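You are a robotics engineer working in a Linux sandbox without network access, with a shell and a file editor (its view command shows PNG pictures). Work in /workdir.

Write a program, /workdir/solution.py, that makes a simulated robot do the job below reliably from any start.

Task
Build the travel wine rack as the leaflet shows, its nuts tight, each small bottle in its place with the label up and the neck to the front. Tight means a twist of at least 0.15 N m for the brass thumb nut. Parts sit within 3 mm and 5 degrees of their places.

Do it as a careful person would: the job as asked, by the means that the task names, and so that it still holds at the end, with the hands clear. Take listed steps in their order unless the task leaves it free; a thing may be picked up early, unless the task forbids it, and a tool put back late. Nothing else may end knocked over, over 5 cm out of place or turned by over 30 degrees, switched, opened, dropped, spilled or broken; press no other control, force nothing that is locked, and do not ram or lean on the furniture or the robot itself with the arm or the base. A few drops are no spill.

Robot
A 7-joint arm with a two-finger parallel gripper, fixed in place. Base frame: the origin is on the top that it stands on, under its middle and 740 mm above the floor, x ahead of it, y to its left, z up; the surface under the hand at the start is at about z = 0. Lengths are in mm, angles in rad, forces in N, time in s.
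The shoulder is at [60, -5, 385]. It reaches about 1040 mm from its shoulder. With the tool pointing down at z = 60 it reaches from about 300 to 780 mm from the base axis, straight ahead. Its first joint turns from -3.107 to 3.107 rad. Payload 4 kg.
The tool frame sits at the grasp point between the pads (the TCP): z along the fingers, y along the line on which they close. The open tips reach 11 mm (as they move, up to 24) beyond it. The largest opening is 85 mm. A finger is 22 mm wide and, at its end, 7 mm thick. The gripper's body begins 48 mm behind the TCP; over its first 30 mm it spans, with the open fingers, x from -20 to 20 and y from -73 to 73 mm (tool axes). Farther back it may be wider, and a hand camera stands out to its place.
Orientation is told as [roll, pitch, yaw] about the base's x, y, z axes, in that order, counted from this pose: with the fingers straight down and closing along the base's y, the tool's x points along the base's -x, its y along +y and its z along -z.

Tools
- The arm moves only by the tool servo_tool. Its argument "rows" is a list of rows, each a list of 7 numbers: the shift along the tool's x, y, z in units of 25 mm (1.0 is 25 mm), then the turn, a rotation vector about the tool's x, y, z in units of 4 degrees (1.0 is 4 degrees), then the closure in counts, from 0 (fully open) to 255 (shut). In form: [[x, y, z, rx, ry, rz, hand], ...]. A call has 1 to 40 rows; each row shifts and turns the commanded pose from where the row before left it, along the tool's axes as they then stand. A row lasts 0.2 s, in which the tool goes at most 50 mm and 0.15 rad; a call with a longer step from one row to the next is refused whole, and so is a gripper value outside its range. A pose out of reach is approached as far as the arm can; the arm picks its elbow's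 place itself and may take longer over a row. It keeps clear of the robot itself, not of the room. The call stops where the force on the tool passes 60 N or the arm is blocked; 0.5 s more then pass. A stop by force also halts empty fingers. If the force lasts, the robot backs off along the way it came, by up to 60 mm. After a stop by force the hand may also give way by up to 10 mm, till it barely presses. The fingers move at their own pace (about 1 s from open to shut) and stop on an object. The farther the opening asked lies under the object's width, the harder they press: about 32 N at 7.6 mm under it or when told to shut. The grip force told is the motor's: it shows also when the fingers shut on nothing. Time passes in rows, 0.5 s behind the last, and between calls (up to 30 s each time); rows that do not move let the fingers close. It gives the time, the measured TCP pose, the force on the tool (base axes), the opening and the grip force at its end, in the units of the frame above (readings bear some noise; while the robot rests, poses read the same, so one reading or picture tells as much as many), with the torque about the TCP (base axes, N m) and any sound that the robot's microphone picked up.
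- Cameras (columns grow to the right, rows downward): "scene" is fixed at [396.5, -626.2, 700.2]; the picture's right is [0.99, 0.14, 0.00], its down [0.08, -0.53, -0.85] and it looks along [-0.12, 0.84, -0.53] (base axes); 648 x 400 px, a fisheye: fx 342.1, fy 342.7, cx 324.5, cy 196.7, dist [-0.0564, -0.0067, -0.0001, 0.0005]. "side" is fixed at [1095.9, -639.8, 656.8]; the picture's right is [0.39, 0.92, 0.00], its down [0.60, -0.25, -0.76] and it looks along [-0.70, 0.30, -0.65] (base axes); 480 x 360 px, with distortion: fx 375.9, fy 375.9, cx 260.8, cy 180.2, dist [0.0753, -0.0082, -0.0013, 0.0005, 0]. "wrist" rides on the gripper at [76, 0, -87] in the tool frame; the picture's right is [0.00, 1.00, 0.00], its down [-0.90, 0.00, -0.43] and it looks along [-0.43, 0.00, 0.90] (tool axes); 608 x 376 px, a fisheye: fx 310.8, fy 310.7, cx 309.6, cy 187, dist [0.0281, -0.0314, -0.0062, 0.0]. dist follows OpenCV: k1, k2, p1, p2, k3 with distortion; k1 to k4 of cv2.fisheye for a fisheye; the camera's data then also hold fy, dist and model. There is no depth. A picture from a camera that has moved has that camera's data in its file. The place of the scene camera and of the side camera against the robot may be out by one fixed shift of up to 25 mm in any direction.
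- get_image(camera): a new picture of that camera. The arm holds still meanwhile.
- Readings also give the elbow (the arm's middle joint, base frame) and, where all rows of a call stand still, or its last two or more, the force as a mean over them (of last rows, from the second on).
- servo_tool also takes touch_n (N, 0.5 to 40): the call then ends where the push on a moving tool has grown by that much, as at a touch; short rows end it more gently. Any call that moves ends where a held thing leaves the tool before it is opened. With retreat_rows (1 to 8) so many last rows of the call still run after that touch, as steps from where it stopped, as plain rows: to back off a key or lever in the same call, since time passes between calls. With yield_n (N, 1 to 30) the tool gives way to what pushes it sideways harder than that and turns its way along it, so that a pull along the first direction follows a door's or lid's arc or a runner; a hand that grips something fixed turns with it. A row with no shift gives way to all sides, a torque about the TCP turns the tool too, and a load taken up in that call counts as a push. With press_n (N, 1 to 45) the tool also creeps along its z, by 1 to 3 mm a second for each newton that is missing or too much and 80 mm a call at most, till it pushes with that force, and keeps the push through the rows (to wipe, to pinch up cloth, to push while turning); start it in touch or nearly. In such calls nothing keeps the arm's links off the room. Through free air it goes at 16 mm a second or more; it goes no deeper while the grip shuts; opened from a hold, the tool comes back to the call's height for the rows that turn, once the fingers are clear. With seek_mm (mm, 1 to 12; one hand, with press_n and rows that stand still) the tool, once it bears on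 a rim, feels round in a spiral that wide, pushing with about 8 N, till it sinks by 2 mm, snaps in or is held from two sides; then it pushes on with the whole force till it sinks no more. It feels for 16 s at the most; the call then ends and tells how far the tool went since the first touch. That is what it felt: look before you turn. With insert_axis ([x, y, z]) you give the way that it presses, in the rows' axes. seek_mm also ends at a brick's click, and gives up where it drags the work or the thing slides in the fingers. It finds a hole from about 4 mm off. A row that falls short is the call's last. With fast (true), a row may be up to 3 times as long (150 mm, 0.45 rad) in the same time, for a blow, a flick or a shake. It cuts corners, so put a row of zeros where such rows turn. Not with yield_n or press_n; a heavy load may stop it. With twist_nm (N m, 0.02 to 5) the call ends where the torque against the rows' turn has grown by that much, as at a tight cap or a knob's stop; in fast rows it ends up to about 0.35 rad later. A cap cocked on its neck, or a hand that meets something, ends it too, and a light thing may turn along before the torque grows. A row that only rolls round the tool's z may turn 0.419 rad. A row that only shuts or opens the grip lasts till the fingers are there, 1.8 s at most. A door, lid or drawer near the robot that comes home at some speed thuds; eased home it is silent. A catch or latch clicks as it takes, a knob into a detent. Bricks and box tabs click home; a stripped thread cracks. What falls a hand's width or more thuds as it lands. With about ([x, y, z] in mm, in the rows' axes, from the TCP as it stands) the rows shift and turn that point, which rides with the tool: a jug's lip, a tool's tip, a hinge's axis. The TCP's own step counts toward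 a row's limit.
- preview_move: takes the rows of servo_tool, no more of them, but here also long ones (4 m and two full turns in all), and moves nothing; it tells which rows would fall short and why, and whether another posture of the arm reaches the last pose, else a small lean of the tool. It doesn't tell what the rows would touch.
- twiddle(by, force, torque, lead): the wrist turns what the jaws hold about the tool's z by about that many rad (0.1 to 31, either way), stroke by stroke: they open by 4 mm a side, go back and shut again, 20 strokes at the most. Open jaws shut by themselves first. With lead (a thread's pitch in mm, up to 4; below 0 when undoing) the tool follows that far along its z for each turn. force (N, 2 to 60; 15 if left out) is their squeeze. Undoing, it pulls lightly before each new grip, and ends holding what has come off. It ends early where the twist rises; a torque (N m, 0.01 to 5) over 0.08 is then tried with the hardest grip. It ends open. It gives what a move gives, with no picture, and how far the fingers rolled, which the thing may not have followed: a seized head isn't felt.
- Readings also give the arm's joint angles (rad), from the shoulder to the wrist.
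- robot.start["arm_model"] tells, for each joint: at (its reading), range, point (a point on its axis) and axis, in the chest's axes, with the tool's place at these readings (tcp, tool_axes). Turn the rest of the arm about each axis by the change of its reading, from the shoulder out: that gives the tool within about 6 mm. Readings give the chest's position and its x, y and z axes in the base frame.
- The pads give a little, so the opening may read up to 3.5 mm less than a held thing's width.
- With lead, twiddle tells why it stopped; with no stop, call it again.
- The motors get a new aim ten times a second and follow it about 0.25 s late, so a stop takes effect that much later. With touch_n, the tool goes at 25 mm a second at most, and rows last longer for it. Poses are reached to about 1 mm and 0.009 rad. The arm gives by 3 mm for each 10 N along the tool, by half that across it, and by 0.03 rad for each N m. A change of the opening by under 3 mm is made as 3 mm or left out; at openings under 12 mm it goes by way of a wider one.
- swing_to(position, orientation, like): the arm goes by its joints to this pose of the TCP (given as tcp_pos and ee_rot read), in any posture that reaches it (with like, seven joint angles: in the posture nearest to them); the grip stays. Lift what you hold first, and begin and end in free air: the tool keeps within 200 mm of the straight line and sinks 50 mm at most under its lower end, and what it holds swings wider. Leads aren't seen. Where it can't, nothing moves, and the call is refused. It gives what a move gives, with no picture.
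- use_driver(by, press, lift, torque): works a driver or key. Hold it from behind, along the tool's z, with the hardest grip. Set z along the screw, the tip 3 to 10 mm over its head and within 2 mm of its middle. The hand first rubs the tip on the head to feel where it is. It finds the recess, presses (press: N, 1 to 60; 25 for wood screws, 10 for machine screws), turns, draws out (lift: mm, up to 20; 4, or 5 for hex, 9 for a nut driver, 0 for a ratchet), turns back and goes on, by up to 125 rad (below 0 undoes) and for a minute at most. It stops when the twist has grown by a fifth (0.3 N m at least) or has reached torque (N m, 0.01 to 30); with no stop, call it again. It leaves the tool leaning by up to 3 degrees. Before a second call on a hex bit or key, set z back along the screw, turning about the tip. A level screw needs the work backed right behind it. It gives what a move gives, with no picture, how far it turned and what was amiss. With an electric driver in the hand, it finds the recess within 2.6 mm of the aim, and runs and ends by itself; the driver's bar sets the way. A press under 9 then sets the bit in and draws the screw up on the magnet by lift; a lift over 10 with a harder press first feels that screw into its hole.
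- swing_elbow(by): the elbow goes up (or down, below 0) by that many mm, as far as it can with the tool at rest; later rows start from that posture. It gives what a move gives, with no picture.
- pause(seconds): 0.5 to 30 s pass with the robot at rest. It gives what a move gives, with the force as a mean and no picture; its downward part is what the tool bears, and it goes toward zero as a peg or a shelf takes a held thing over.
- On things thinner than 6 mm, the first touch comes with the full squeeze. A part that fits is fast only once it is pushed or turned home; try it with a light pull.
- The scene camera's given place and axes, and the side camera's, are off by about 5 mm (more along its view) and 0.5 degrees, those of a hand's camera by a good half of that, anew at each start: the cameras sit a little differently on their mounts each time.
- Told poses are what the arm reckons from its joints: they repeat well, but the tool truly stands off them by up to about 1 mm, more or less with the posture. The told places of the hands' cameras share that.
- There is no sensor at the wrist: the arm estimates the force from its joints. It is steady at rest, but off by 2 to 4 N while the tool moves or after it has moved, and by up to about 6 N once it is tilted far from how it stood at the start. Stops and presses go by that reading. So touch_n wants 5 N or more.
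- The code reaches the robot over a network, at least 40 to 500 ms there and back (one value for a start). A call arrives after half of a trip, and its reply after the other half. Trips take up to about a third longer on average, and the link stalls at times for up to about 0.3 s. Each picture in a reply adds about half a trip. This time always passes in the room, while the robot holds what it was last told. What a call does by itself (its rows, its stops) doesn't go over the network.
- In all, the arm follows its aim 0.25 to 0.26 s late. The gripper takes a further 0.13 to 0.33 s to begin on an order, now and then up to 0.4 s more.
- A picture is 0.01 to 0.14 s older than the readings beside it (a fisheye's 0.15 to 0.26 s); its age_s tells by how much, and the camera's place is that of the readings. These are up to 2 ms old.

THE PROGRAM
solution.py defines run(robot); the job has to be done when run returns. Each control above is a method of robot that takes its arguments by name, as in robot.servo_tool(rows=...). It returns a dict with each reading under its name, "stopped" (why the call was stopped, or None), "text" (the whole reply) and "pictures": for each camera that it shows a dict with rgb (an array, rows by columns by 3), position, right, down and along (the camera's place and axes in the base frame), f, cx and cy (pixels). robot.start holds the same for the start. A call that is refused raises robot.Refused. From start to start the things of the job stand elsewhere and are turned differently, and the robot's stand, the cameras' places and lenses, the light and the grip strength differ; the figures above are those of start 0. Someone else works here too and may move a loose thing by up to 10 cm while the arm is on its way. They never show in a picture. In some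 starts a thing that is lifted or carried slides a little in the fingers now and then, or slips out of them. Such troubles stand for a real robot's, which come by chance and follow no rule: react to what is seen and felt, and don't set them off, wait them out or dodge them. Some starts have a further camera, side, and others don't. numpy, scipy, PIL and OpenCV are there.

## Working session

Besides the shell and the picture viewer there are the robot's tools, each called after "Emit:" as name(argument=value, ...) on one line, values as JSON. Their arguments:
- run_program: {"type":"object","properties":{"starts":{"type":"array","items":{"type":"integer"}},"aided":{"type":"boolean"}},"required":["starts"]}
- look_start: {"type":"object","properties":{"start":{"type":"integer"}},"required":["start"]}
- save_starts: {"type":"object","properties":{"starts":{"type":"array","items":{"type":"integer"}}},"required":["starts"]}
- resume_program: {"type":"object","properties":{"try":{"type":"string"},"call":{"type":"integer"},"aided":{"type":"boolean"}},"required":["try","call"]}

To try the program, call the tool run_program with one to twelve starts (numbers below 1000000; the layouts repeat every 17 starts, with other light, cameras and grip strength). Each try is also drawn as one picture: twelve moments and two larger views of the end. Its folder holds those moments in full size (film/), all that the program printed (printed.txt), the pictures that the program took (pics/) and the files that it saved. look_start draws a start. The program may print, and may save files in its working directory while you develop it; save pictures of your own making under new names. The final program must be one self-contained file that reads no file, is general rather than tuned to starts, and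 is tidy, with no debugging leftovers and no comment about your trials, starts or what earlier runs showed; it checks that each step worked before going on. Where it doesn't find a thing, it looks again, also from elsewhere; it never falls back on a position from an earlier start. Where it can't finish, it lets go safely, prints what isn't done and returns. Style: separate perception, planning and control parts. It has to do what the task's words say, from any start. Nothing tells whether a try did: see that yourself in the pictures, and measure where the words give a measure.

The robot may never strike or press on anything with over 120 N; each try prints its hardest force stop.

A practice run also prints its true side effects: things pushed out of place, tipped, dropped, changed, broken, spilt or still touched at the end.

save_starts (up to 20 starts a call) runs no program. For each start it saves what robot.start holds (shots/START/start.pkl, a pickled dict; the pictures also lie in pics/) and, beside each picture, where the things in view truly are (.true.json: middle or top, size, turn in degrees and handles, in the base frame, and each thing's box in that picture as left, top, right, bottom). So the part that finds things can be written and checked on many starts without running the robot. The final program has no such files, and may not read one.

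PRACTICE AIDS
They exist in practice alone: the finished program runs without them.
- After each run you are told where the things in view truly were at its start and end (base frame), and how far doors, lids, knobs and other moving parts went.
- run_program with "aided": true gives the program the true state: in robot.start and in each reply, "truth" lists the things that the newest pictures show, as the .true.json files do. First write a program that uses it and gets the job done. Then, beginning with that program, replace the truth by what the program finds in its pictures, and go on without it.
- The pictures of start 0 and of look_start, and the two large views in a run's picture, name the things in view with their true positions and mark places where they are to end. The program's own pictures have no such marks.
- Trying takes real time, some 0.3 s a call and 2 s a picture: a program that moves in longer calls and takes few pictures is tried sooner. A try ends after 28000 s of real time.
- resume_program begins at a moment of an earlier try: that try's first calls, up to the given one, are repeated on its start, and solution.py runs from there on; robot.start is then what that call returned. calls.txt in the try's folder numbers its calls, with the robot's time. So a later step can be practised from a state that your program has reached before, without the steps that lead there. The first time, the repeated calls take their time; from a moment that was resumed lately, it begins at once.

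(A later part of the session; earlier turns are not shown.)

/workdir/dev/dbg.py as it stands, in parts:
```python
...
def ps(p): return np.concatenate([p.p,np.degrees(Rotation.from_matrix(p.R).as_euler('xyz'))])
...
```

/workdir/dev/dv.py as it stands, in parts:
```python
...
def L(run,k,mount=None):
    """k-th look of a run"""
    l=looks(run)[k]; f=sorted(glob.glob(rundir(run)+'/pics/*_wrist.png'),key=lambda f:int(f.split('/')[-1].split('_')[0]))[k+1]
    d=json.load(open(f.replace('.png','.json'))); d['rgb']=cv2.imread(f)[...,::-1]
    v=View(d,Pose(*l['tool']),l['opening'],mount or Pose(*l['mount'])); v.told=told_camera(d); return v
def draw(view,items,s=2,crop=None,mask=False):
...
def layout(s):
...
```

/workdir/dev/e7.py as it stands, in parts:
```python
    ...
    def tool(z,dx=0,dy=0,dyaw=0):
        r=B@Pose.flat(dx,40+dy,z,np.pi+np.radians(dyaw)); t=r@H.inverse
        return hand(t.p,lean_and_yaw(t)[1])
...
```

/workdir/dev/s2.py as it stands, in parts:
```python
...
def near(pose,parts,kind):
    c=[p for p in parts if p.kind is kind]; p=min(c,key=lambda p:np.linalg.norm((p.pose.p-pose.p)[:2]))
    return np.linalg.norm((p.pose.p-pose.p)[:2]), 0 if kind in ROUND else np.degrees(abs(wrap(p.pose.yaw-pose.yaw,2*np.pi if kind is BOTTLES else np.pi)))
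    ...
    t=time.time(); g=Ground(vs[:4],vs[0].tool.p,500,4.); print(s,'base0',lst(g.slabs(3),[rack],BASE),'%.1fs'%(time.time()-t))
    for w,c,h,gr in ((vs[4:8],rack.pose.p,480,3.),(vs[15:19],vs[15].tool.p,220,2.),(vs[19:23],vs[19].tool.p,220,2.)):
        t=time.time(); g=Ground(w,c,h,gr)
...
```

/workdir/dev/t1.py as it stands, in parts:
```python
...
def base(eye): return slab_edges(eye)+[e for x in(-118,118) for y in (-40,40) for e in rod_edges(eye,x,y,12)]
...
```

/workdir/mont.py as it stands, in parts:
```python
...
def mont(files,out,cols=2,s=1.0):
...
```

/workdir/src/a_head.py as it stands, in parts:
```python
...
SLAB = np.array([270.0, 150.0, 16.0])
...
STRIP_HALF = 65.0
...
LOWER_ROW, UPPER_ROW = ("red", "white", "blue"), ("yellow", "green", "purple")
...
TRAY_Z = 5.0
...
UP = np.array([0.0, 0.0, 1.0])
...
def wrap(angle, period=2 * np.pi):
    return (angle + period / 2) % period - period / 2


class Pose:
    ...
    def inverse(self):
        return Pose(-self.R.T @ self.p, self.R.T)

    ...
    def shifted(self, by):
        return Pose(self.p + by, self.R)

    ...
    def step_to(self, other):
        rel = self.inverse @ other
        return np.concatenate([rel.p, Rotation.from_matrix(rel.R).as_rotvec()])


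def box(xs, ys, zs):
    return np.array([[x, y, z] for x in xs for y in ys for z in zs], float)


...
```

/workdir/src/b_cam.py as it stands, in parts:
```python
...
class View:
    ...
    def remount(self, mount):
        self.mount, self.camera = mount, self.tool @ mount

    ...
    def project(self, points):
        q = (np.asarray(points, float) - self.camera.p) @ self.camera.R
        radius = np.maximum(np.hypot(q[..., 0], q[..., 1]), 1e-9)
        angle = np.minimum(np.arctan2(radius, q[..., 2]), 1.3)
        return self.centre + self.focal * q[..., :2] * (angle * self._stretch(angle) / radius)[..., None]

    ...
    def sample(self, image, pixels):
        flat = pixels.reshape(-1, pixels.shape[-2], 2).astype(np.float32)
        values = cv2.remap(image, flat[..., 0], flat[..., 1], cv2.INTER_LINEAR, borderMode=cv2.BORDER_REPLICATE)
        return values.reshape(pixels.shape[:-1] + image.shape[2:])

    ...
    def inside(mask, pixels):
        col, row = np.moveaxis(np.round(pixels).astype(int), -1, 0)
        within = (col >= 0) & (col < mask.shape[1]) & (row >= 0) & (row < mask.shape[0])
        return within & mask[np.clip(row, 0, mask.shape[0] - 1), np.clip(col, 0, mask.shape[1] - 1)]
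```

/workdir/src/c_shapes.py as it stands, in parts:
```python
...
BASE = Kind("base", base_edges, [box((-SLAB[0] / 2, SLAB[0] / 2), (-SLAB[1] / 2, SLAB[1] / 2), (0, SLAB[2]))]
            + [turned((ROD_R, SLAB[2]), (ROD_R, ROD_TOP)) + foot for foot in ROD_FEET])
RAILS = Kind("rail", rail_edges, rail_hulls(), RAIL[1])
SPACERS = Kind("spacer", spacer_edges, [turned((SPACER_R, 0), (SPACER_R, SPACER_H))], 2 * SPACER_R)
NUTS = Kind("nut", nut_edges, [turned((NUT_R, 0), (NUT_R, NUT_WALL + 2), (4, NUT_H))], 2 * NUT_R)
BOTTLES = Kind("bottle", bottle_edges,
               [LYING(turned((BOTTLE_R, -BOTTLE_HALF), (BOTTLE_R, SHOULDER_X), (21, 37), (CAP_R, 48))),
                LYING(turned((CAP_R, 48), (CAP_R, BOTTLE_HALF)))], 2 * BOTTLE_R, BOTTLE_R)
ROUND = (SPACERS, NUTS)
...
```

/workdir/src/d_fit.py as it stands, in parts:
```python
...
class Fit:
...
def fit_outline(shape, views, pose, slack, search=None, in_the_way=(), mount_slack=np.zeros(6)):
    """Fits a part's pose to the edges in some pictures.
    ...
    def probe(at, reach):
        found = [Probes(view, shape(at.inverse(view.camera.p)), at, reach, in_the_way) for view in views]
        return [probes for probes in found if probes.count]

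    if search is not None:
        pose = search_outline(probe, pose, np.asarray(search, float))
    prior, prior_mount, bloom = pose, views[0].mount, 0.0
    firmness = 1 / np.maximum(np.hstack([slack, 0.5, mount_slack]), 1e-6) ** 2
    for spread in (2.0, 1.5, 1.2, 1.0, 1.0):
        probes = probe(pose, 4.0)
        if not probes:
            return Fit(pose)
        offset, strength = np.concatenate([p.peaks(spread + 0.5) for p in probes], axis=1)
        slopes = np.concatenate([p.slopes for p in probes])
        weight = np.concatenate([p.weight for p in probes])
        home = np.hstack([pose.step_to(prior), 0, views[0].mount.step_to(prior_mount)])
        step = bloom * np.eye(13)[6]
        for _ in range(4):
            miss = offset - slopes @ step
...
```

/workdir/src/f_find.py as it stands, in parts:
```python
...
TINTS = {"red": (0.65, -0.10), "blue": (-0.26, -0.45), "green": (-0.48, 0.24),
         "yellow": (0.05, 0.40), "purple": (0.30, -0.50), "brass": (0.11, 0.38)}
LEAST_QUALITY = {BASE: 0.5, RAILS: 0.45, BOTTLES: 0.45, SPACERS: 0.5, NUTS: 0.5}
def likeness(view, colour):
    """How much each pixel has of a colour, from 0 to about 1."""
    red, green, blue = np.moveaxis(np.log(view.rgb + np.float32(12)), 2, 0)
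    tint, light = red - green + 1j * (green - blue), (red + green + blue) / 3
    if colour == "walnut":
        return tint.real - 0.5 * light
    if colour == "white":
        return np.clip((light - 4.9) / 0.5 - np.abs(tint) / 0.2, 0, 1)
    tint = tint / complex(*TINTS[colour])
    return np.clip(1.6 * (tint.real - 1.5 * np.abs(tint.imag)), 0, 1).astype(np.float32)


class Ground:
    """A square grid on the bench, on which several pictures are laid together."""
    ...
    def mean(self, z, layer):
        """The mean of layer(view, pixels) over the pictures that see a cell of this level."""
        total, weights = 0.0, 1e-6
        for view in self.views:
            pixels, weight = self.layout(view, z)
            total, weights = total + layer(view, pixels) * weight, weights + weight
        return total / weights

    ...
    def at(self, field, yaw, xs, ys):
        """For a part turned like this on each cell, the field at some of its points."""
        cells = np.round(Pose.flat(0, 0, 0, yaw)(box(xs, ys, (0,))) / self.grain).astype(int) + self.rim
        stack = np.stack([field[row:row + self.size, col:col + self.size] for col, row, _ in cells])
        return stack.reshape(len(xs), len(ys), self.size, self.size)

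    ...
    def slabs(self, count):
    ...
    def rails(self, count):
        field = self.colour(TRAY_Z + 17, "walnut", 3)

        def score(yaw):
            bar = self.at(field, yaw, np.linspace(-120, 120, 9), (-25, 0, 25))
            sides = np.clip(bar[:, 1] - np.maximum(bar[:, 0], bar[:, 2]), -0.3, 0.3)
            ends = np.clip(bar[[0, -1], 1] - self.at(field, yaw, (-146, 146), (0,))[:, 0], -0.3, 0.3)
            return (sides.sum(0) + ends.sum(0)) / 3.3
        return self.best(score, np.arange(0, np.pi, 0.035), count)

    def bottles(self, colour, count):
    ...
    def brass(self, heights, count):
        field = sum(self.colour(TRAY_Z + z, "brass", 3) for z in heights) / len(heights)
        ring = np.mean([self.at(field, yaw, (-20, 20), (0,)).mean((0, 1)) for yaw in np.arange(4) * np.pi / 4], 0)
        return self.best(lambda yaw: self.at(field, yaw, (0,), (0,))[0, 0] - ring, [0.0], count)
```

```bash
cd /workdir; python3 - <<'E'
s=open('src/f_find.py').read()
s=s.replace('return tint.real - 0.5 * light','return 0.5 * (5.3 - light) - np.abs(tint - complex(*TINTS[colour])).astype(np.float32)')
s=s.replace('"brass": (0.11, 0.38)}','"brass": (0.11, 0.38), "walnut": (0.21, 0.10)}')
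s=s.replace('''"walnut", 3)''','''"walnut", 2)''')
s=s.replace('''            bar = self.at(field, yaw, np.linspace(-120, 120, 9), (-25, 0, 25))
            sides = np.clip(bar[:, 1] - np.maximum(bar[:, 0], bar[:, 2]), -0.3, 0.3)
            ends = np.clip(bar[[0, -1], 1] - self.at(field, yaw, (-146, 146), (0,))[:, 0], -0.3, 0.3)
            return (sides.sum(0) + ends.sum(0)) / 3.3
''','''            bar = self.at(field, yaw, np.linspace(-124, 124, 9), (-26, -19, -4, 4, 19, 26))
            middle = bar[:, 2:4].min(1)
            sides = np.clip(middle - np.maximum(bar[:, :2].min(1), bar[:, 4:].min(1)), -0.2, 0.2)
            ends = np.clip(middle[[0, -1]] - self.at(field, yaw, (-142, 142), (0,))[:, 0], -0.2, 0.2)
            return (sides.sum(0) + ends.sum(0)) / 2.2
''')
open('src/f_find.py','w').write(s)
E
cat > dev/s5.py <<'E'
__name__='x'; exec(open('/workdir/dev/s2.py').read())
def ver(m,kind,w,parts,others=(),z=TRAY_Z):
    o=[]
    for sc,p in m:
        rnd=kind in ROUND
        f=fit_outline(kind.outline,w,p.shifted((z+kind.rest)*UP),[6,6,2,1e-4,1e-4,0 if rnd else .06],[5,5,0,0,0,0] if rnd else [10,6,0,0,0,.08 if kind is BOTTLES else .04],others)
        d,a=near(f.pose,parts,kind); o.append('%.2f>%.2f%s'%(sc,f.quality,'*' if d<4 and a<2 else 'f' if d<40 and a>170 else '~%d/%d'%(d,a) if d<30 and a<12 else ''))
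    return ' '.join(o)
def calib(s,rack,vs):
    w=vs[8:13]; f=fit_outline(base_edges,w,rack.pose,[5,5,.3,.001,.001,.03],[5,5,0,0,0,.02],(),[3,3,3,.007,.007,.007])
    f=fit_outline(base_edges,w,f.pose,[5,5,.3,.001,.001,.03],None,(),[3,3,3,.007,.007,.007])
    for v in vs: v.remount(w[0].mount)
    return f
if sys.argv[1]=='go':
  for s in map(int,sys.argv[2:]):
    rack,P=layout(s); vs=[L((12,s),k) for k in range(23)]
    t=time.time(); g=Ground(vs[:4],vs[0].tool.p,500,4.); print(s,'base0',ver(g.slabs(3),BASE,vs[:4],[rack],z=0),'cal %.2f'%calib(s,rack,vs).quality,'%.1fs'%(time.time()-t))
    for w,c,h,gr in ((vs[15:19],vs[15].tool.p,220,2.),(vs[19:23],vs[19].tool.p,220,2.)):
        t=time.time(); g=Ground(w,c,h,gr)
        print('  rail',ver(g.rails(4),RAILS,w,P)); print('   nut',ver(g.brass((11,),6),NUTS,w,P)); print('    sp',ver(g.brass((11,42),6),SPACERS,w,P))
        print('    ',*[c[0]+':'+ver([m for m in g.bottles(c,2) if m[0]>.4],BOTTLES,w,[p for p in P if p.colour==c]) for c in LOWER_ROW+UPPER_ROW],'%.1fs'%(time.time()-t))
E
export OMP_NUM_THREADS=1; python3 dev/s5.py go 21 23 25 26 > /tmp/a & python3 dev/s5.py go 27 29 30 33 >/tmp/b; wait; cat /tmp/a /tmp/b
```

```text
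21 base0 0.49>0.70* 0.29>0.68 0.27>0.29 cal 0.90 1.3s
  rail 1.00>0.95* 0.98>0.92* 0.80>0.50~25/0 0.80>0.48~24/0
   nut 0.97>1.00* 0.95>0.92* 0.83>0.38 0.79>0.43 0.64>0.30 0.52>0.23
    sp 0.78>0.97* 0.69>0.95* 0.67>0.42 0.66>0.47 0.65>0.31 0.54>0.21
     r:0.89>0.79* 0.47>0.24 w:0.49>0.24 0.44>0.22 b:0.85>0.77* 0.46>0.28 y: g:0.86>0.79* 0.47>0.32 p: 3.6s
  rail 1.00>0.98* 1.00>0.98* 1.00>0.98* 1.00>0.98*
   nut 0.94>0.98* 0.92>1.00* 0.85>0.35 0.73>0.35 0.72>0.37 0.69>0.41
    sp 0.76>0.92* 0.72>0.95* 0.68>0.34 0.67>0.46 0.63>0.25 0.62>0.34
     r: w:0.83>0.83* 0.63>0.30 b: y:0.88>0.86* 0.45>0.28 g: p:0.87>0.82* 0.49>0.26 3.3s
23 base0 0.56>0.71~4/0 0.31>0.45 0.30>0.38 cal 0.93 1.2s
  rail 1.00>0.97* 1.00>0.97* 1.00>0.97* 1.00>0.97*
   nut 0.97>0.98* 0.96>0.97* 0.86>0.35 0.84>0.44 0.71>0.28 0.52>0.39
    sp 0.79>0.96* 0.75>0.96* 0.73>0.44 0.72>0.47 0.63>0.32 0.52>0.31
     r:0.87>0.94* 0.47>0.39 w:0.54>0.32 0.48>0.28 b:0.85>0.85* 0.47>0.34 y: g:0.85>0.86* 0.48>0.29 p: 3.6s
  rail 1.00>0.98* 1.00>0.98* 1.00>0.98* 1.00>0.98*
   nut 0.94>0.97* 0.91>0.99* 0.83>0.45 0.80>0.45 0.70>0.48 0.69>0.41
    sp 0.78>0.97* 0.75>0.40 0.72>0.97* 0.71>0.36 0.59>0.26 0.58>0.50
     r: w:0.84>0.83* 0.65>0.25 b: y:0.88>0.96* 0.48>0.31 g: p:0.87>0.86* 0.48>0.36 3.2s
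25 base0 0.53>0.66* 0.33>0.49 0.29>0.42 cal 0.94 1.4s
  rail 0.72>0.33 0.62>0.94* 0.62>0.46~24/0 0.61>0.27~16/8
   nut 0.97>0.94* 0.96>0.96* 0.85>0.40 0.85>0.40 0.42>0.27 0.39>0.35
    sp 0.79>0.96* 0.77>0.98* 0.71>0.53 0.71>0.43 0.38>0.29 0.38>0.32
     r:0.85>0.86* 0.45>0.35 w: b:0.86>0.85* 0.51>0.30 y: g:0.78>0.84* 0.45>0.31 p: 3.3s
  rail 1.00>0.97* 1.00>0.97* 1.00>0.97* 1.00>0.97*
   nut 0.94>0.98* 0.92>0.98* 0.86>0.52 0.83>0.35 0.74>0.42 0.72>0.43
    sp 0.77>0.94* 0.76>0.94* 0.69>0.39 0.67>0.47 0.60>0.39 0.60>0.29
     r: w:0.81>0.84* 0.58>0.43 b: y:0.87>0.93* 0.49>0.30 g: p:0.87>0.87* 0.47>0.38 3.3s
26 base0 0.56>0.75~5/0 0.29>0.32 0.29>0.63~6/0 cal 0.92 1.2s
  rail 1.00>0.90* 1.00>0.97* 0.80>0.44~24/0 0.75>0.45~25/0
   nut 0.98>0.97* 0.97>0.95* 0.84>0.34 0.84>0.41 0.68>0.32 0.59>0.29
    sp 0.80>0.96* 0.80>0.96* 0.75>0.45 0.74>0.42 0.67>0.36 0.56>0.24
     r:0.88>0.90* 0.47>0.24 w: b:0.86>0.87* 0.47>0.40 y: g:0.85>0.87* 0.47>0.33 p: 3.3s
  rail 0.97>0.95* 0.86>0.98* 0.72>0.50 0.70>0.51~24/0
   nut 0.96>0.96* 0.94>1.00* 0.86>0.41 0.80>0.47 0.73>0.35 0.70>0.45
    sp 0.83>0.93* 0.80>0.95* 0.73>0.41 0.71>0.46 0.61>0.31 0.61>0.33
     r: w:0.83>0.86* 0.55>0.19 b: y:0.89>0.90* 0.49>0.29 g: p:0.87>0.85* 0.48>0.32 3.2s
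27 base0 0.52>0.60* 0.32>0.50 0.32>0.41 cal 0.93 1.3s
  rail 1.00>0.97* 1.00>0.97* 1.00>0.97* 1.00>0.97*
   nut 0.94>1.00* 0.93>0.98* 0.87>0.51 0.84>0.49 0.26>0.41 0.21>0.39
    sp 0.74>0.96* 0.72>0.97* 0.66>0.48 0.65>0.52 0.23>0.49 0.20>0.34
     r:0.84>0.90* 0.44>0.41 w: b:0.87>0.81* 0.57>0.35 y: g:0.85>0.87* 0.48>0.37 p: 3.6s
  rail 1.00>0.99* 1.00>0.99* 1.00>0.99* 1.00>0.99*
   nut 0.87>0.99* 0.86>0.52 0.82>1.00* 0.73>0.43 0.71>0.45 0.68>0.44
    sp 0.73>0.91* 0.67>0.96* 0.63>0.39 0.62>0.45 0.61>0.31 0.60>0.45
     r: w:0.78>0.83* 0.57>0.34 b: y:0.80>0.87* 0.47>0.34 g: p:0.85>0.84* 0.47>0.36 3.2s
29 base0 0.51>0.49* 0.38>0.42 0.34>0.44 cal 0.40 1.4s
  rail 0.96>0.52* 0.95>0.52* 0.79>0.38 0.68>0.44
   nut 0.88>0.49~7/0 0.85>0.48~7/0 0.70>0.26 0.65>0.26 0.27>0.27 0.24>0.33
    sp 0.69>0.34 0.68>0.52~11/0 0.68>0.34 0.67>0.54~9/0 0.28>0.33 0.28>0.31
     r:0.76>0.41* w:0.47>0.27 0.45>0.30 b:0.79>0.35* 0.46>0.33 y: g:0.79>0.38* 0.44>0.33 p: 3.3s
  rail 0.94>0.54* 0.89>0.51~7/0 0.79>0.50~8/0 0.73>0.45
   nut 0.80>0.48~4/0 0.78>0.46~6/0 0.62>0.37 0.55>0.37 0.50>0.31 0.49>0.40
    sp 0.69>0.28 0.64>0.32 0.55>0.48~8/0 0.53>0.36 0.50>0.46 0.49>0.47
     r: w:0.72>0.39~6/3 0.64>0.24 b: y:0.67>0.41~4/1 0.44>0.25 g: p:0.75>0.40* 0.41>0.31 3.2s
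30 base0 0.52>0.67* 0.37>0.51 0.32>0.46 cal 0.91 1.3s
  rail 1.00>0.98* 1.00>0.98* 1.00>0.98* 1.00>0.98*
   nut 0.98>0.97* 0.96>0.94* 0.86>0.40 0.85>0.47 0.63>0.50 0.60>0.37
    sp 0.79>0.95* 0.75>0.43 0.73>0.50 0.72>0.97* 0.59>0.43 0.56>0.47
     r:0.87>0.87* 0.48>0.47 w:0.54>0.36 0.50>0.36 b:0.86>0.86* 0.47>0.49 y:0.41>0.40 g:0.85>0.82* 0.48>0.49 p: 3.9s
  rail 1.00>0.98* 1.00>0.98* 1.00>0.98* 1.00>0.98*
   nut 0.94>0.97* 0.92>0.97* 0.85>0.39 0.83>0.47 0.69>0.57 0.68>0.39
    sp 0.78>0.92* 0.77>0.94* 0.75>0.50 0.73>0.49 0.59>0.46 0.57>0.59
     r: w:0.80>0.79* 0.49>0.39 b: y:0.88>0.89* 0.50>0.37 g: p:0.88>0.77* 0.48>0.46 3.4s
33 base0 0.53>0.65* 0.38>0.47 0.31>0.46 cal 0.92 1.4s
  rail 1.00>0.96* 1.00>0.96* 1.00>0.96* 1.00>0.96*
   nut 0.96>0.97* 0.95>1.00* 0.87>0.39 0.82>0.41 0.60>0.33 0.53>0.28
    sp 0.75>0.96* 0.71>0.42 0.70>0.47 0.65>0.96* 0.58>0.36 0.48>0.30
     r:0.85>0.92* 0.47>0.39 w:0.50>0.32 0.47>0.39 b:0.85>0.87* 0.52>0.33 y: g:0.84>0.83* 0.48>0.42 p: 3.7s
  rail 1.00>0.98* 1.00>0.98* 1.00>0.98* 1.00>0.98*
   nut 0.92>1.00* 0.89>1.00* 0.81>0.42 0.72>0.50 0.72>0.39 0.72>0.46
    sp 0.70>0.45 0.69>0.95* 0.66>0.97* 0.65>0.39 0.61>0.32 0.60>0.55
     r: w:0.83>0.86* 0.64>0.47 b: y:0.87>0.94* 0.49>0.34 g: p:0.88>0.85* 0.48>0.35 3.1s
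```

```bash
cd /workdir; cat > dev/s6.py <<'E'
sys_argv=None
import sys; sys.argv=['x','no']; exec(open('/workdir/dev/s5.py').read())
for s in (21,23,25,26,27,30,33,29):
    rack,P=layout(s); vs=[L((12,s),k) for k in range(23)]; m0=vs[0].mount
    if s==29: ims=[draw(v,[(base_edges,rack.pose)],1) for v in vs[8:12]]
    f=calib(s,rack,vs); print(s,m0.step_to(vs[0].mount)*[1,1,1,1e3,1e3,1e3],f.quality,ps(rack.pose.inverse@f.pose),vs[0].focal,vs[0].centre,vs[0].dist,m0.p)
ims+=[draw(L((12,25),k),[],1) for k in (15,16,17,18)]
mont(ims,'v/a.png',2,1.3)
E
python3 dev/s6.py
```

```text
21 [ 1.52 -2.22 -2.43 -1.44 -0.16  0.91] 0.904175009107233 [-0.96  1.21 -0.01  0.04  0.04  0.13] [310.8 310.7] [309.6 187. ] [ 0.03 -0.03 -0.01  0.  ] [ 75.8  -0.3 -87.1]
23 [-5.32  1.19 -1.77 -1.    0.42  1.19] 0.9312623761497929 [-0.27  0.73 -0.01  0.07 -0.01  0.39] [310.8 310.7] [309.6 187. ] [ 0.03 -0.03 -0.01  0.  ] [ 76.93   0.8  -86.65]
25 [ 0.6  -0.91 -0.24  0.11 -4.76 -3.55] 0.9382186192445109 [ 0.32  0.53 -0.    0.09  0.03 -0.05] [310.8 310.7] [309.6 187. ] [ 0.03 -0.03 -0.01  0.  ] [ 76.4   0.8 -86.7]
26 [-2.74  1.03  0.91  0.2   1.59  0.28] 0.9204025249405849 [ 0.53  0.26  0.01  0.02 -0.02 -0.57] [310.8 310.7] [309.6 187. ] [ 0.03 -0.03 -0.01  0.  ] [ 75.53   0.63 -87.05]
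27 [-2.71  0.47 -2.62 -1.86  0.14 -0.59] 0.9344461376296856 [-0.11  0.2  -0.01  0.08 -0.02 -0.6 ] [310.8 310.7] [309.6 187. ] [ 0.03 -0.03 -0.01  0.  ] [ 75.73   0.27 -86.95]
30 [-0.67  1.09 -4.59  2.33 -1.78 -0.22] 0.9109313375062493 [ 0.19  1.43 -0.05 -0.04 -0.1  -0.7 ] [310.8 310.7] [309.6 187. ] [ 0.03 -0.03 -0.01  0.  ] [ 77.17   0.3  -87.05]
33 [-0.69  3.58 -7.48  1.55  4.18  3.9 ] 0.922223257454658 [-0.31  0.85 -0.09  0.1   0.02 -0.06] [310.8 310.7] [309.6 187. ] [ 0.03 -0.03 -0.01  0.  ] [ 76.9   0.1 -86.8]
29 [ 0.94 -1.92  2.37 -3.81 -4.86 -2.65] 0.40269099132798336 [ 0.02  0.98  0.03 -0.01 -0.01 -0.09] [310.8 310.7] [309.6 187. ] [ 0.03 -0.03 -0.01  0.  ] [ 75.93  -0.37 -86.75]
```

View /workdir/v/a.png

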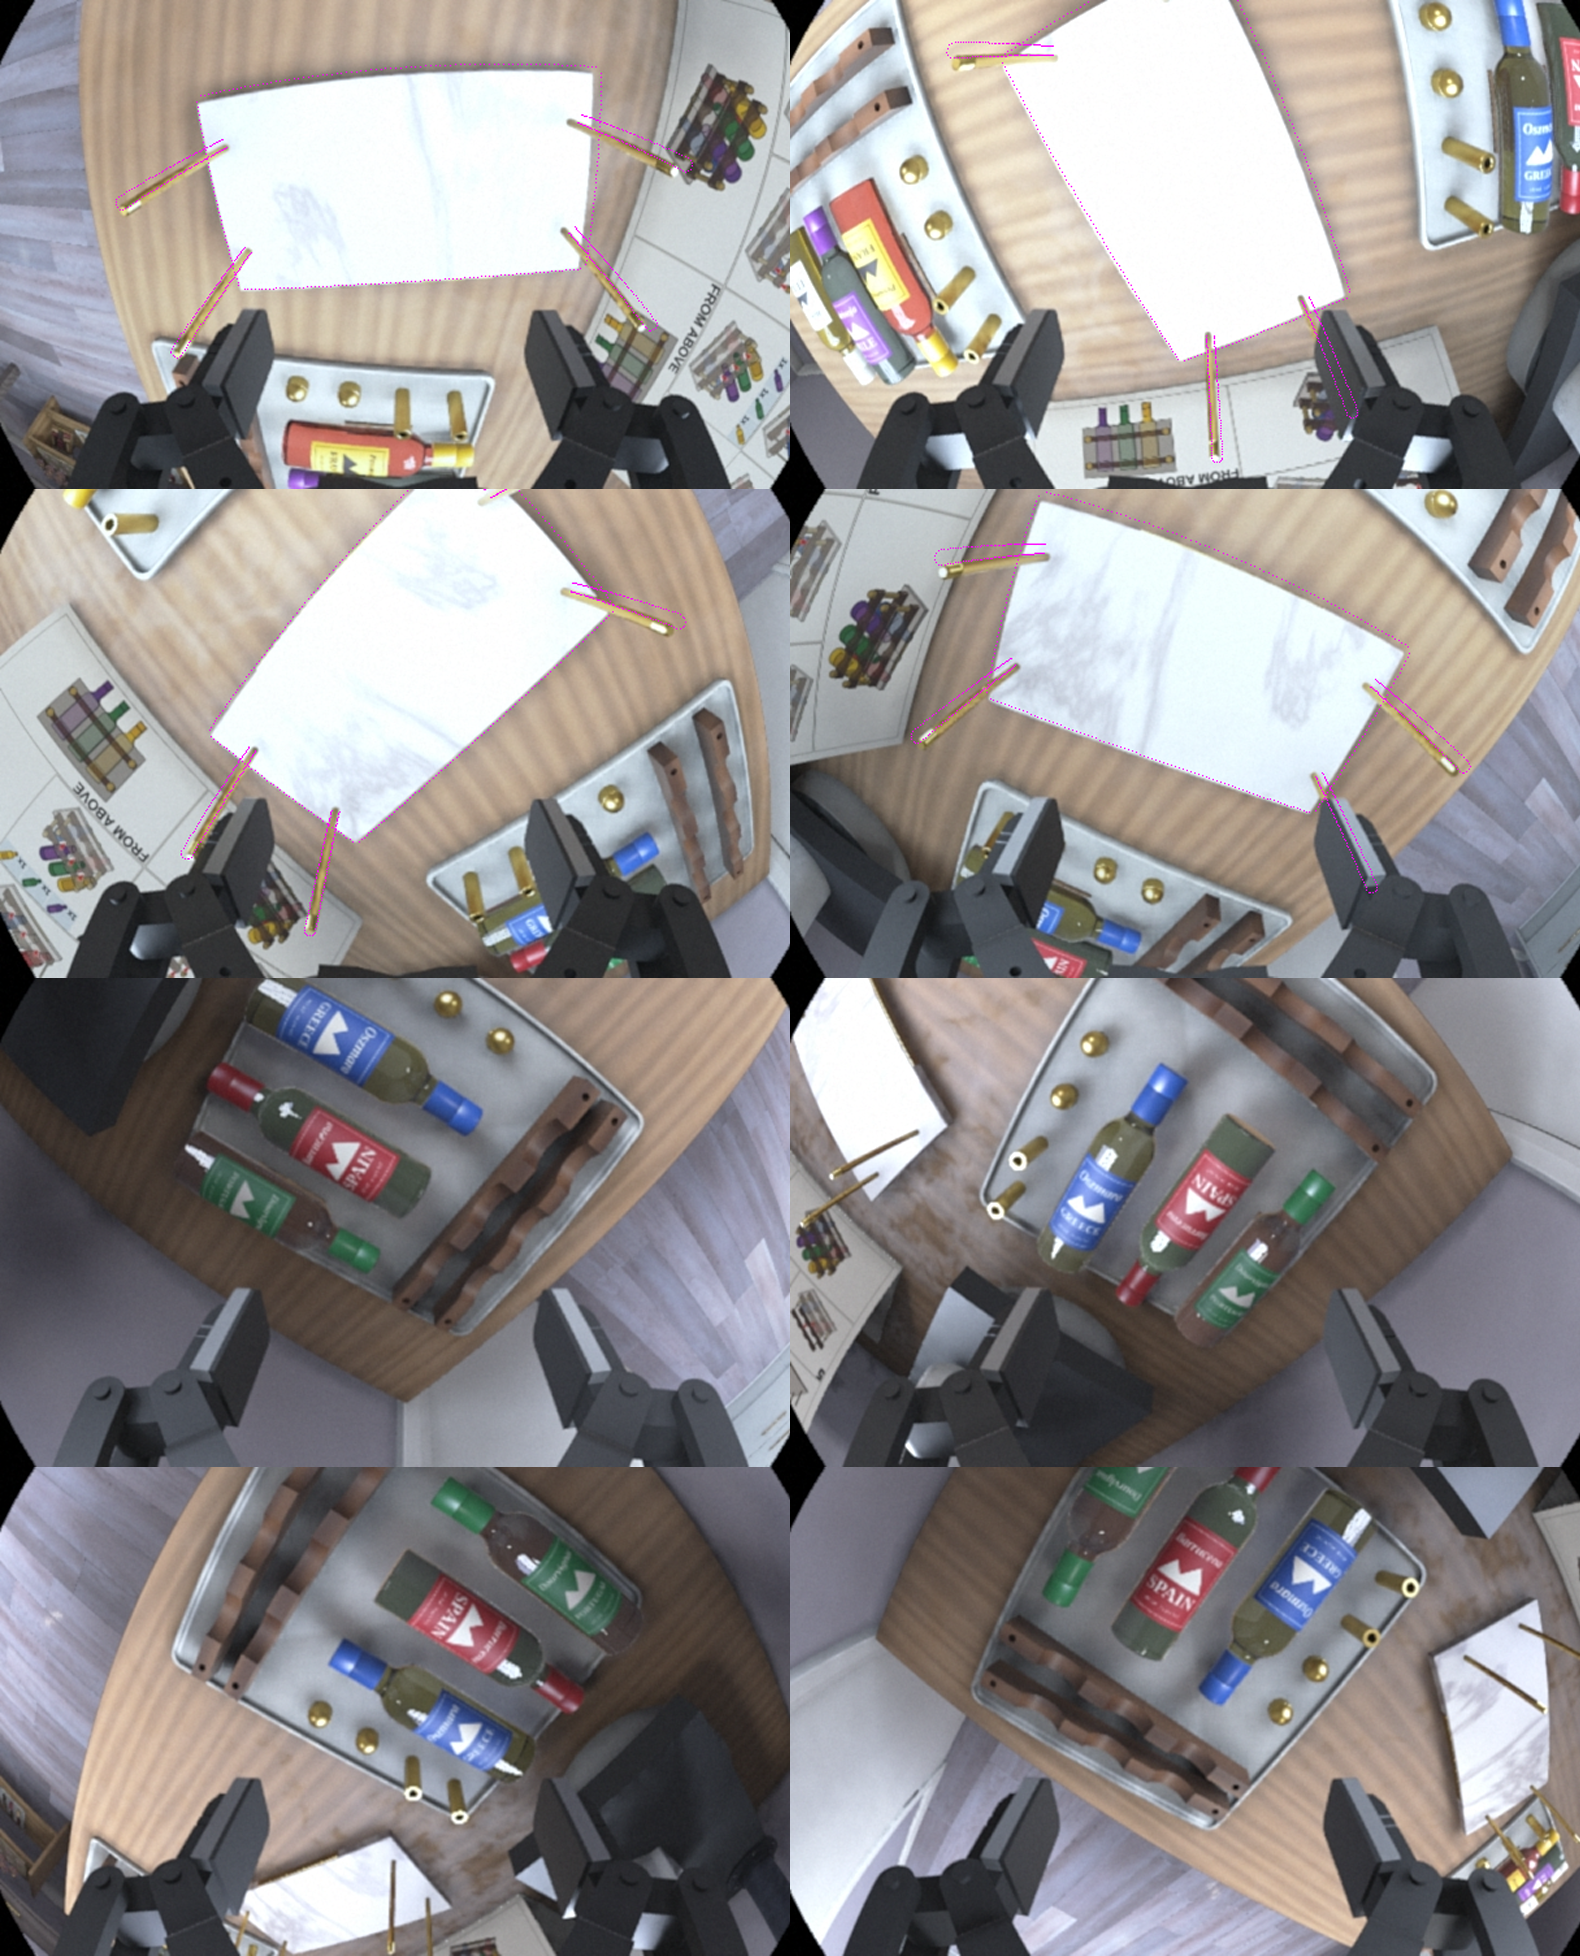

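```bash
cd /workdir; python3 - <<'E'
s=open('src/f_find.py').read()
s=s.replace('0.5 * (5.3 - light) -','0.5 * (5.3 - np.maximum(light, 4.7)) -')
s=s.replace('''np.clip(middle - np.maximum(bar[:, :2].min(1), bar[:, 4:].min(1)), -0.2, 0.2)''','middle - np.maximum(bar[:, :2].min(1), bar[:, 4:].min(1))')
s=s.replace('''np.clip(middle[[0, -1]] - self.at(field, yaw, (-142, 142), (0,))[:, 0], -0.2, 0.2)''','middle[[0, -1]] - self.at(field, yaw, (-142, 142), (0,))[:, 0]')
s=s.replace('return (sides.sum(0) + ends.sum(0)) / 2.2','return np.tanh(np.vstack([sides, ends]) / 0.15).mean(0)')
open('src/f_find.py','w').write(s)
s=open('src/d_fit.py').read()
s=s.replace('''    for spread in (2.0, 1.5, 1.2, 1.0, 1.0):
        probes = probe(pose, 4.0)
''','''    for spread in (9.0, 7.0, 5.0, 3.0) * bool(np.any(mount_slack)) + (2.0, 1.5, 1.2, 1.0, 1.0):
        probes = probe(pose, max(4.0, 2 * spread))
''')
open('src/d_fit.py','w').write(s)
s=open('dev/s5.py').read()
a=s.index('def calib'); b=s.index("if sys.argv")
s=s[:a]+'''MS=[4,4,6,.008,.008,.008]
def calib(s,rack,vs):
    m0=vs[0].mount; o=[]
    def st(): return m0.step_to(w[0].mount)*[1,1,1,1e3,1e3,1e3]
    w=vs[:4]; g=Ground(w,vs[0].tool.p,500,4.)
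    for sc,p in g.slabs(3)[::-1]:
        for v in vs: v.remount(m0)
        f=fit_outline(base_edges,w,p,[8,8,.3,.001,.001,.05],None,(),MS); o.append('%.2f>%.2f'%(sc,f.quality))
    print(s,*o,st())
    for w in (vs[4:8],vs[8:13]):
        for v in vs: v.remount(m0)
        f=fit_outline(base_edges,w,f.pose,[8,8,.3,.001,.001,.05],None,(),MS); print('      %.2f'%f.quality,st(),ps(rack.pose.inverse@f.pose) if abs(wrap(rack.pose.yaw-f.pose.yaw))<1 else '')
    for v in vs: v.remount(w[0].mount)
    return f
'''+s[b:]
s=s.replace("t=time.time(); g=Ground(vs[:4],vs[0].tool.p,500,4.); print(s,'base0',ver(g.slabs(3),BASE,vs[:4],[rack],z=0),'cal %.2f'%calib(s,rack,vs).quality,'%.1fs'%(time.time()-t))","calib(s,rack,vs)")
s=s.replace("for w,c,h,gr in (","for w,c,h,gr in ((vs[4:8],rack.pose.p,480,3.),")
open('dev/s5.py','w').write(s)
E
export OMP_NUM_THREADS=1; python3 dev/s5.py go 21 23 25 26 > /tmp/a & python3 dev/s5.py go 27 29 30 33 >/tmp/b; wait; cat /tmp/a /tmp/b | grep -v "^   nut\|^    sp\|     r:" ; grep -A15 "^29" /tmp/b | tail -12
```

```text
21 0.27>0.35 0.29>0.66 0.49>0.86 [ 1.94 -3.72 -0.06 -2.    0.26 -0.04]
      0.94 [ 2.11 -2.02 -2.36 -0.99 -0.65  0.83] [-1.    1.3   0.02  0.05  0.02  0.09]
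      0.90 [ 1.51 -2.25 -2.47 -1.62 -0.    0.1 ] [-0.96  1.21  0.02  0.05  0.04  0.18]
  rail 0.96>0.94* 0.95>0.96* 0.87>0.90* 0.86>0.89*
  rail 0.92>0.95* 0.90>0.92* 0.72>0.44 0.67>0.70
  rail 0.96>0.98* 0.95>0.95* 0.76>0.38 0.75>0.48
23 0.30>0.43 0.31>0.46 0.56>0.94 [-4.35  1.1  -1.66 -1.59 -0.11  1.18]
      0.95 [-4.82  1.54 -1.54 -0.69 -0.46  2.33] 
      0.93 [-5.22  1.18 -1.76 -0.98 -0.08  1.9 ] 
  rail 0.90>0.94* 0.83>0.93* 0.72>0.49 0.72>0.92*
  rail 0.93>0.96* 0.93>0.97* 0.64>0.73 0.64>0.40
  rail 0.95>0.94* 0.95>0.98* 0.75>0.40 0.74>0.43~25/0
25 0.29>0.47 0.33>0.56 0.53>0.93 [ 1.24 -0.53  0.15  0.79 -5.67 -2.98]
      0.96 [ 0.98 -1.65 -0.34 -2.4  -5.56 -3.81] 
      0.94 [ 0.65 -0.92 -0.27  0.08 -4.97 -3.23] 
  rail 0.82>0.47 0.79>0.90* 0.67>0.61 0.63>0.92*
  rail 0.77>0.94* 0.75>0.89* 0.64>0.30 0.63>0.36
  rail 0.96>0.97* 0.95>0.94* 0.74>0.43 0.73>0.51
26 0.29>0.96 0.29>0.39 0.56>0.96 [-2.28  1.97  4.31  3.77  1.67  1.  ]
      0.94 [-2.68  0.97  1.43 -0.46  1.65  0.99] [ 1.22  0.18  0.01 -0.01 -0.03 -0.63]
      0.92 [-2.62  1.05  0.91  0.28  1.05  0.89] [ 0.53  0.25  0.01  0.01 -0.03 -0.61]
  rail 0.83>0.93* 0.82>0.89* 0.78>0.89* 0.71>0.93*
  rail 0.82>0.97* 0.82>0.90* 0.59>0.37 0.52>0.64
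  rail 0.89>0.95* 0.82>0.98* 0.68>0.51 0.62>0.78
27 0.32>0.50 0.32>0.61 0.52>0.91 [-1.99  1.17 -2.39 -0.64 -0.76  0.63]
      0.96 [-2.16  0.2  -2.38 -1.94 -1.57  0.06] 
      0.93 [-2.62  0.49 -2.63 -1.8  -0.32  0.2 ] 
  rail 0.87>0.92* 0.83>0.92* 0.78>0.61 0.73>0.97*
  rail 0.91>0.97* 0.90>0.96* 0.75>0.53~26/0 0.74>0.57~26/0
  rail 0.98>0.99* 0.97>0.97* 0.81>0.43 0.77>0.51
29 0.34>0.57 0.38>0.57 0.51>0.94 [ 2.16 -1.77 -5.9   0.38  0.93 -0.17]
      0.93 [ 2.59 -2.3  -7.34 -1.37  0.55 -0.55] [-0.78 -0.01 -0.02 -0.02 -0.01  0.15]
      0.91 [ 1.75 -2.04 -6.98 -0.83  1.92  0.16] [-0.53  0.24 -0.03 -0.09 -0.01  0.17]
  rail 0.94>0.91* 0.93>0.87* 0.82>0.90* 0.77>0.52
  rail 0.97>0.95* 0.96>0.97* 0.76>0.49 0.73>0.49
  rail 0.99>0.98* 0.98>0.94* 0.80>0.51~24/0 0.79>0.46~25/0
30 0.32>0.50 0.37>0.66 0.52>0.93 [-0.31  1.59 -3.69  2.99 -2.06 -1.87]
      0.95 [-0.58  0.64 -4.23  0.83 -1.48 -0.37] [ 0.28  1.66 -0.02 -0.01 -0.02 -0.71]
      0.91 [-0.7   1.07 -4.59  2.24 -1.66 -0.12] [ 0.19  1.43 -0.04 -0.03 -0.08 -0.7 ]
  rail 0.88>0.95* 0.81>0.96~4/0 0.73>0.58 0.71>0.93*
  rail 0.89>0.98* 0.89>0.94* 0.71>0.52~26/0 0.62>0.78
  rail 0.94>0.98* 0.93>0.96* 0.71>0.46 0.66>0.77
33 0.31>0.48 0.38>0.57 0.53>0.93 [-0.22  4.26 -7.51  2.18  3.47  2.42]
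      0.94 [ 0.21  2.96 -7.13 -0.09  3.51 -0.17] 
      0.92 [-0.7   3.57 -7.47  1.52  4.33  3.3 ] 
  rail 0.90>0.89* 0.88>0.90* 0.80>0.96* 0.75>0.53
  rail 0.94>0.96* 0.94>0.92* 0.76>0.42 0.76>0.54~25/0
  rail 0.97>0.98* 0.95>0.94* 0.78>0.44~25/0 0.77>0.43
   nut 0.95>0.99* 0.93>0.99* 0.91>1.00* 0.90>1.00* 0.86>0.38 0.84>0.36
    sp 0.83>0.93* 0.82>0.93* 0.80>0.83* 0.78>0.86* 0.67>0.45 0.56>0.35
     r:0.88>0.75* 0.58>0.48 w:0.85>0.83* 0.68>0.31 b:0.89>0.81* 0.58>0.40 y:0.78>0.83* 0.65>0.44 g:0.89>0.85* 0.63>0.50 p:0.86>0.76* 0.53>0.48 4.0s
  rail 0.97>0.95* 0.96>0.97* 0.76>0.49 0.73>0.49
   nut 0.96>1.00* 0.94>0.99* 0.87>0.40 0.79>0.39 0.35>0.34 0.30>0.35
    sp 0.72>0.96* 0.69>0.43 0.67>0.38 0.61>0.99* 0.34>0.32 0.30>0.32
     r:0.85>0.85* 0.44>0.36 w:0.45>0.32 0.44>0.25 b:0.86>0.79* 0.51>0.35 y: g:0.86>0.82* 0.49>0.37 p: 3.5s
  rail 0.99>0.98* 0.98>0.94* 0.80>0.51~24/0 0.79>0.46~25/0
   nut 0.89>0.95* 0.86>1.00* 0.73>0.41 0.72>0.48 0.64>0.41 0.55>0.44
    sp 0.68>0.34 0.63>0.82* 0.63>0.51 0.63>0.38 0.62>0.42 0.59>0.44
     r: w:0.84>0.75* 0.68>0.22 b: y:0.79>0.87* 0.46>0.34 g: p:0.84>0.82* 0.52>0.32 3.3s
30 0.32>0.50 0.37>0.66 0.52>0.93 [-0.31  1.59 -3.69  2.99 -2.06 -1.87]
```

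```bash
cd /workdir; cat > dev/s7.py <<'E'
import sys; sys.argv=['x','no']; exec(open('/workdir/dev/s5.py').read())
ims=[]
for s in (21,23,25,26,27,29,30,33):
    rack,P=layout(s); vs=[L((12,s),k) for k in range(15)]
    w=vs[8:13]; f=fit_outline(base_edges,w,rack.pose,[8,8,.3,.001,.001,.05],None,(),MS)
    o=[]
    for sg,v in ((-1,vs[13]),(1,vs[14])):
        v.remount(w[0].mount)
        X,Z=np.meshgrid(np.arange(-140,140,.5),np.arange(24,-8,-.5)); pts=np.dstack([X,0*X+sg*75.5,Z])
        ims.append(v.sample(v.rgb[...,::-1].copy(),v.project(f.pose(pts))))
        def m(xs):
            px=v.project(f.pose(box(xs,(sg*75.5,),(6,8,10)))); ok=v.inside(v.free,px); return v.sample(likeness(v,'brass'),px)[ok].mean() if ok.any() else -1
        o+=[m(range(-56,57,4)),m(list(range(-128,-75,4))+list(range(76,129,4))),f.pose.inverse(v.camera.p)]
    print(s,*[np.round(x,2) for x in o])
mont(ims,'v/a.png',2,1.3)
E
python3 dev/s7.py
```

```text
21 0.02 0.0 [   0.15 -193.99  290.79] 0.0 0.0 [  3.48 192.38 291.93]
23 0.5 0.0 [   3.51 -190.72  291.79] 0.0 0.0 [ -3.22 189.79 291.11]
25 0.01 0.0 [  -2.8  -192.17  290.14] 0.02 0.0 [  1.35 190.93 288.71]
26 0.57 0.0 [   3.34 -188.7   289.45] 0.0 0.0 [ -2.63 186.85 290.39]
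27 0.53 0.0 [   4.52 -189.61  292.64] 0.0 0.0 [ -5.38 190.18 293.75]
29 0.81 0.0 [  -1.23 -194.85  293.48] 0.0 0.0 [  2.56 195.01 295.76]
30 0.84 0.0 [   2.89 -193.41  295.35] 0.0 0.0 [ -2.5  190.88 294.82]
33 0.13 0.0 [   0.5  -191.54  298.4 ] 0.0 0.0 [ -0.43 189.83 298.31]
```

View /workdir/v/a.png

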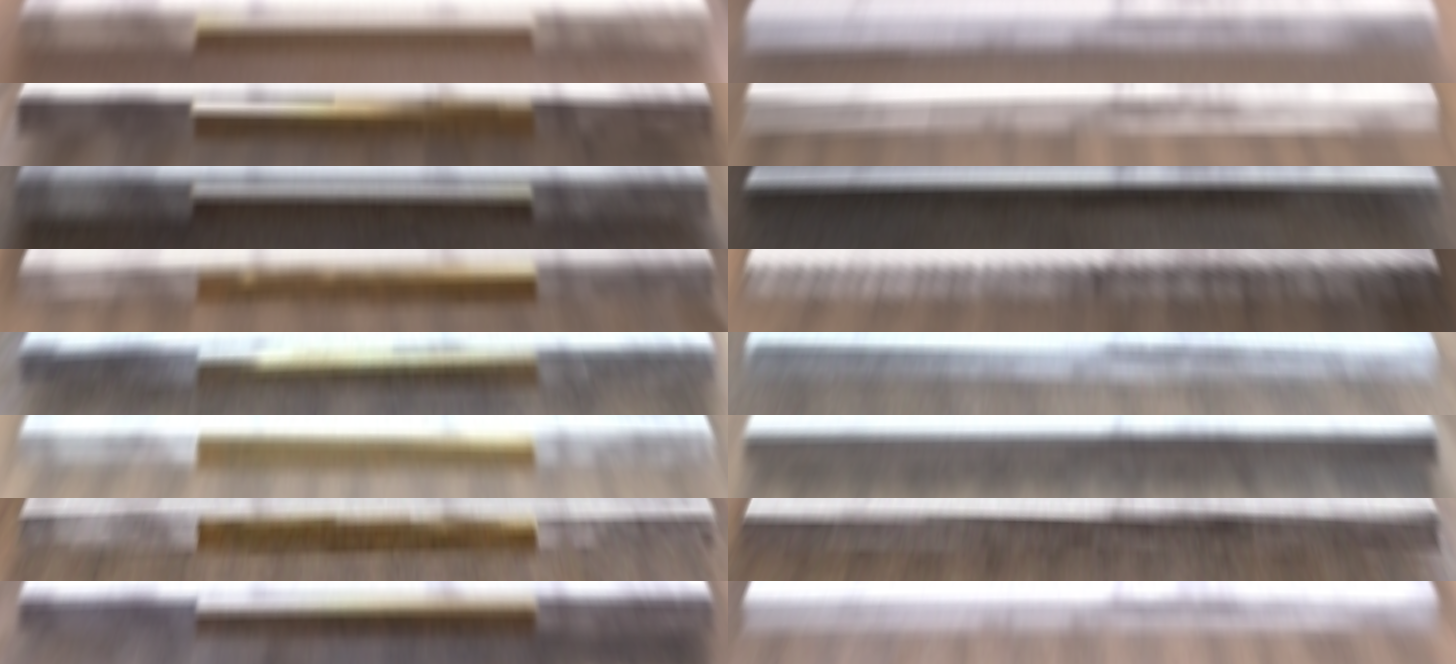

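```bash
cd /workdir; cat >> src/f_find.py <<'E'


def strip_evidence(view, base):
    """How plainly the long side that faces this view shows both ends of the strip."""
    side = np.sign(base.inverse(view.camera.p)[1])
    xs = np.outer((-1, 1), STRIP_HALF + np.array([-9, -7, -5, -3, 3, 5, 7, 9])).ravel()
    pixels = view.project(base(box(xs, (side * SLAB[1] / 2,), np.arange(0, SLAB[2]))))
    if not view.inside(view.free, pixels).all():
        return np.nan
    face = view.sample(np.log(view.rgb + np.float32(12)), pixels).reshape(2, 2, 4, -1).mean(2)
    steps = face[:, 0] - face[:, 1]
    return np.sqrt(max(np.mean(steps[0] * steps[1]), 0.0))
E
cat > dev/s7.py <<'E'
import sys; sys.argv=['x','no']; exec(open('/workdir/dev/s5.py').read())
for s in (21,23,25,26,27,29,30,33):
    rack,P=layout(s); vs=[L((12,s),k) for k in range(15)]
    w=vs[8:13]; f=fit_outline(base_edges,w,rack.pose,[8,8,.3,.001,.001,.05],None,(),MS)
    for v in vs: v.remount(w[0].mount)
    print(s,['%.3f'%strip_evidence(v,f.pose) for v in vs[13:15]],[('%d'%f.pose.inverse(v.camera.p)[1],'%.3f'%strip_evidence(v,f.pose)) for v in vs[:4]])
E
python3 dev/s7.py
```

```text
21 ['0.257', '0.000'] [('-314', '0.153'), ('-424', '0.160'), ('-411', '0.231'), ('-301', 'nan')]
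23 ['0.291', '0.033'] [('176', '0.000'), ('283', '0.000'), ('271', '0.025'), ('165', 'nan')]
25 ['0.352', '0.000'] [('291', '0.026'), ('334', '0.000'), ('231', '0.000'), ('190', 'nan')]
26 ['0.320', '0.064'] [('251', '0.000'), ('202', '0.000'), ('108', '0.000'), ('158', 'nan')]
27 ['0.277', '0.000'] [('318', '0.000'), ('402', '0.000'), ('335', '0.022'), ('251', 'nan')]
29 ['0.340', '0.000'] [('-50', '0.000'), ('-150', 'nan'), ('-204', '0.299'), ('-103', '0.051')]
30 ['0.436', '0.047'] [('-14', '0.084'), ('-108', '0.075'), ('-165', '0.067'), ('-71', 'nan')]
33 ['0.249', '0.000'] [('27', '0.000'), ('114', '0.000'), ('178', '0.000'), ('90', '0.000')]
```

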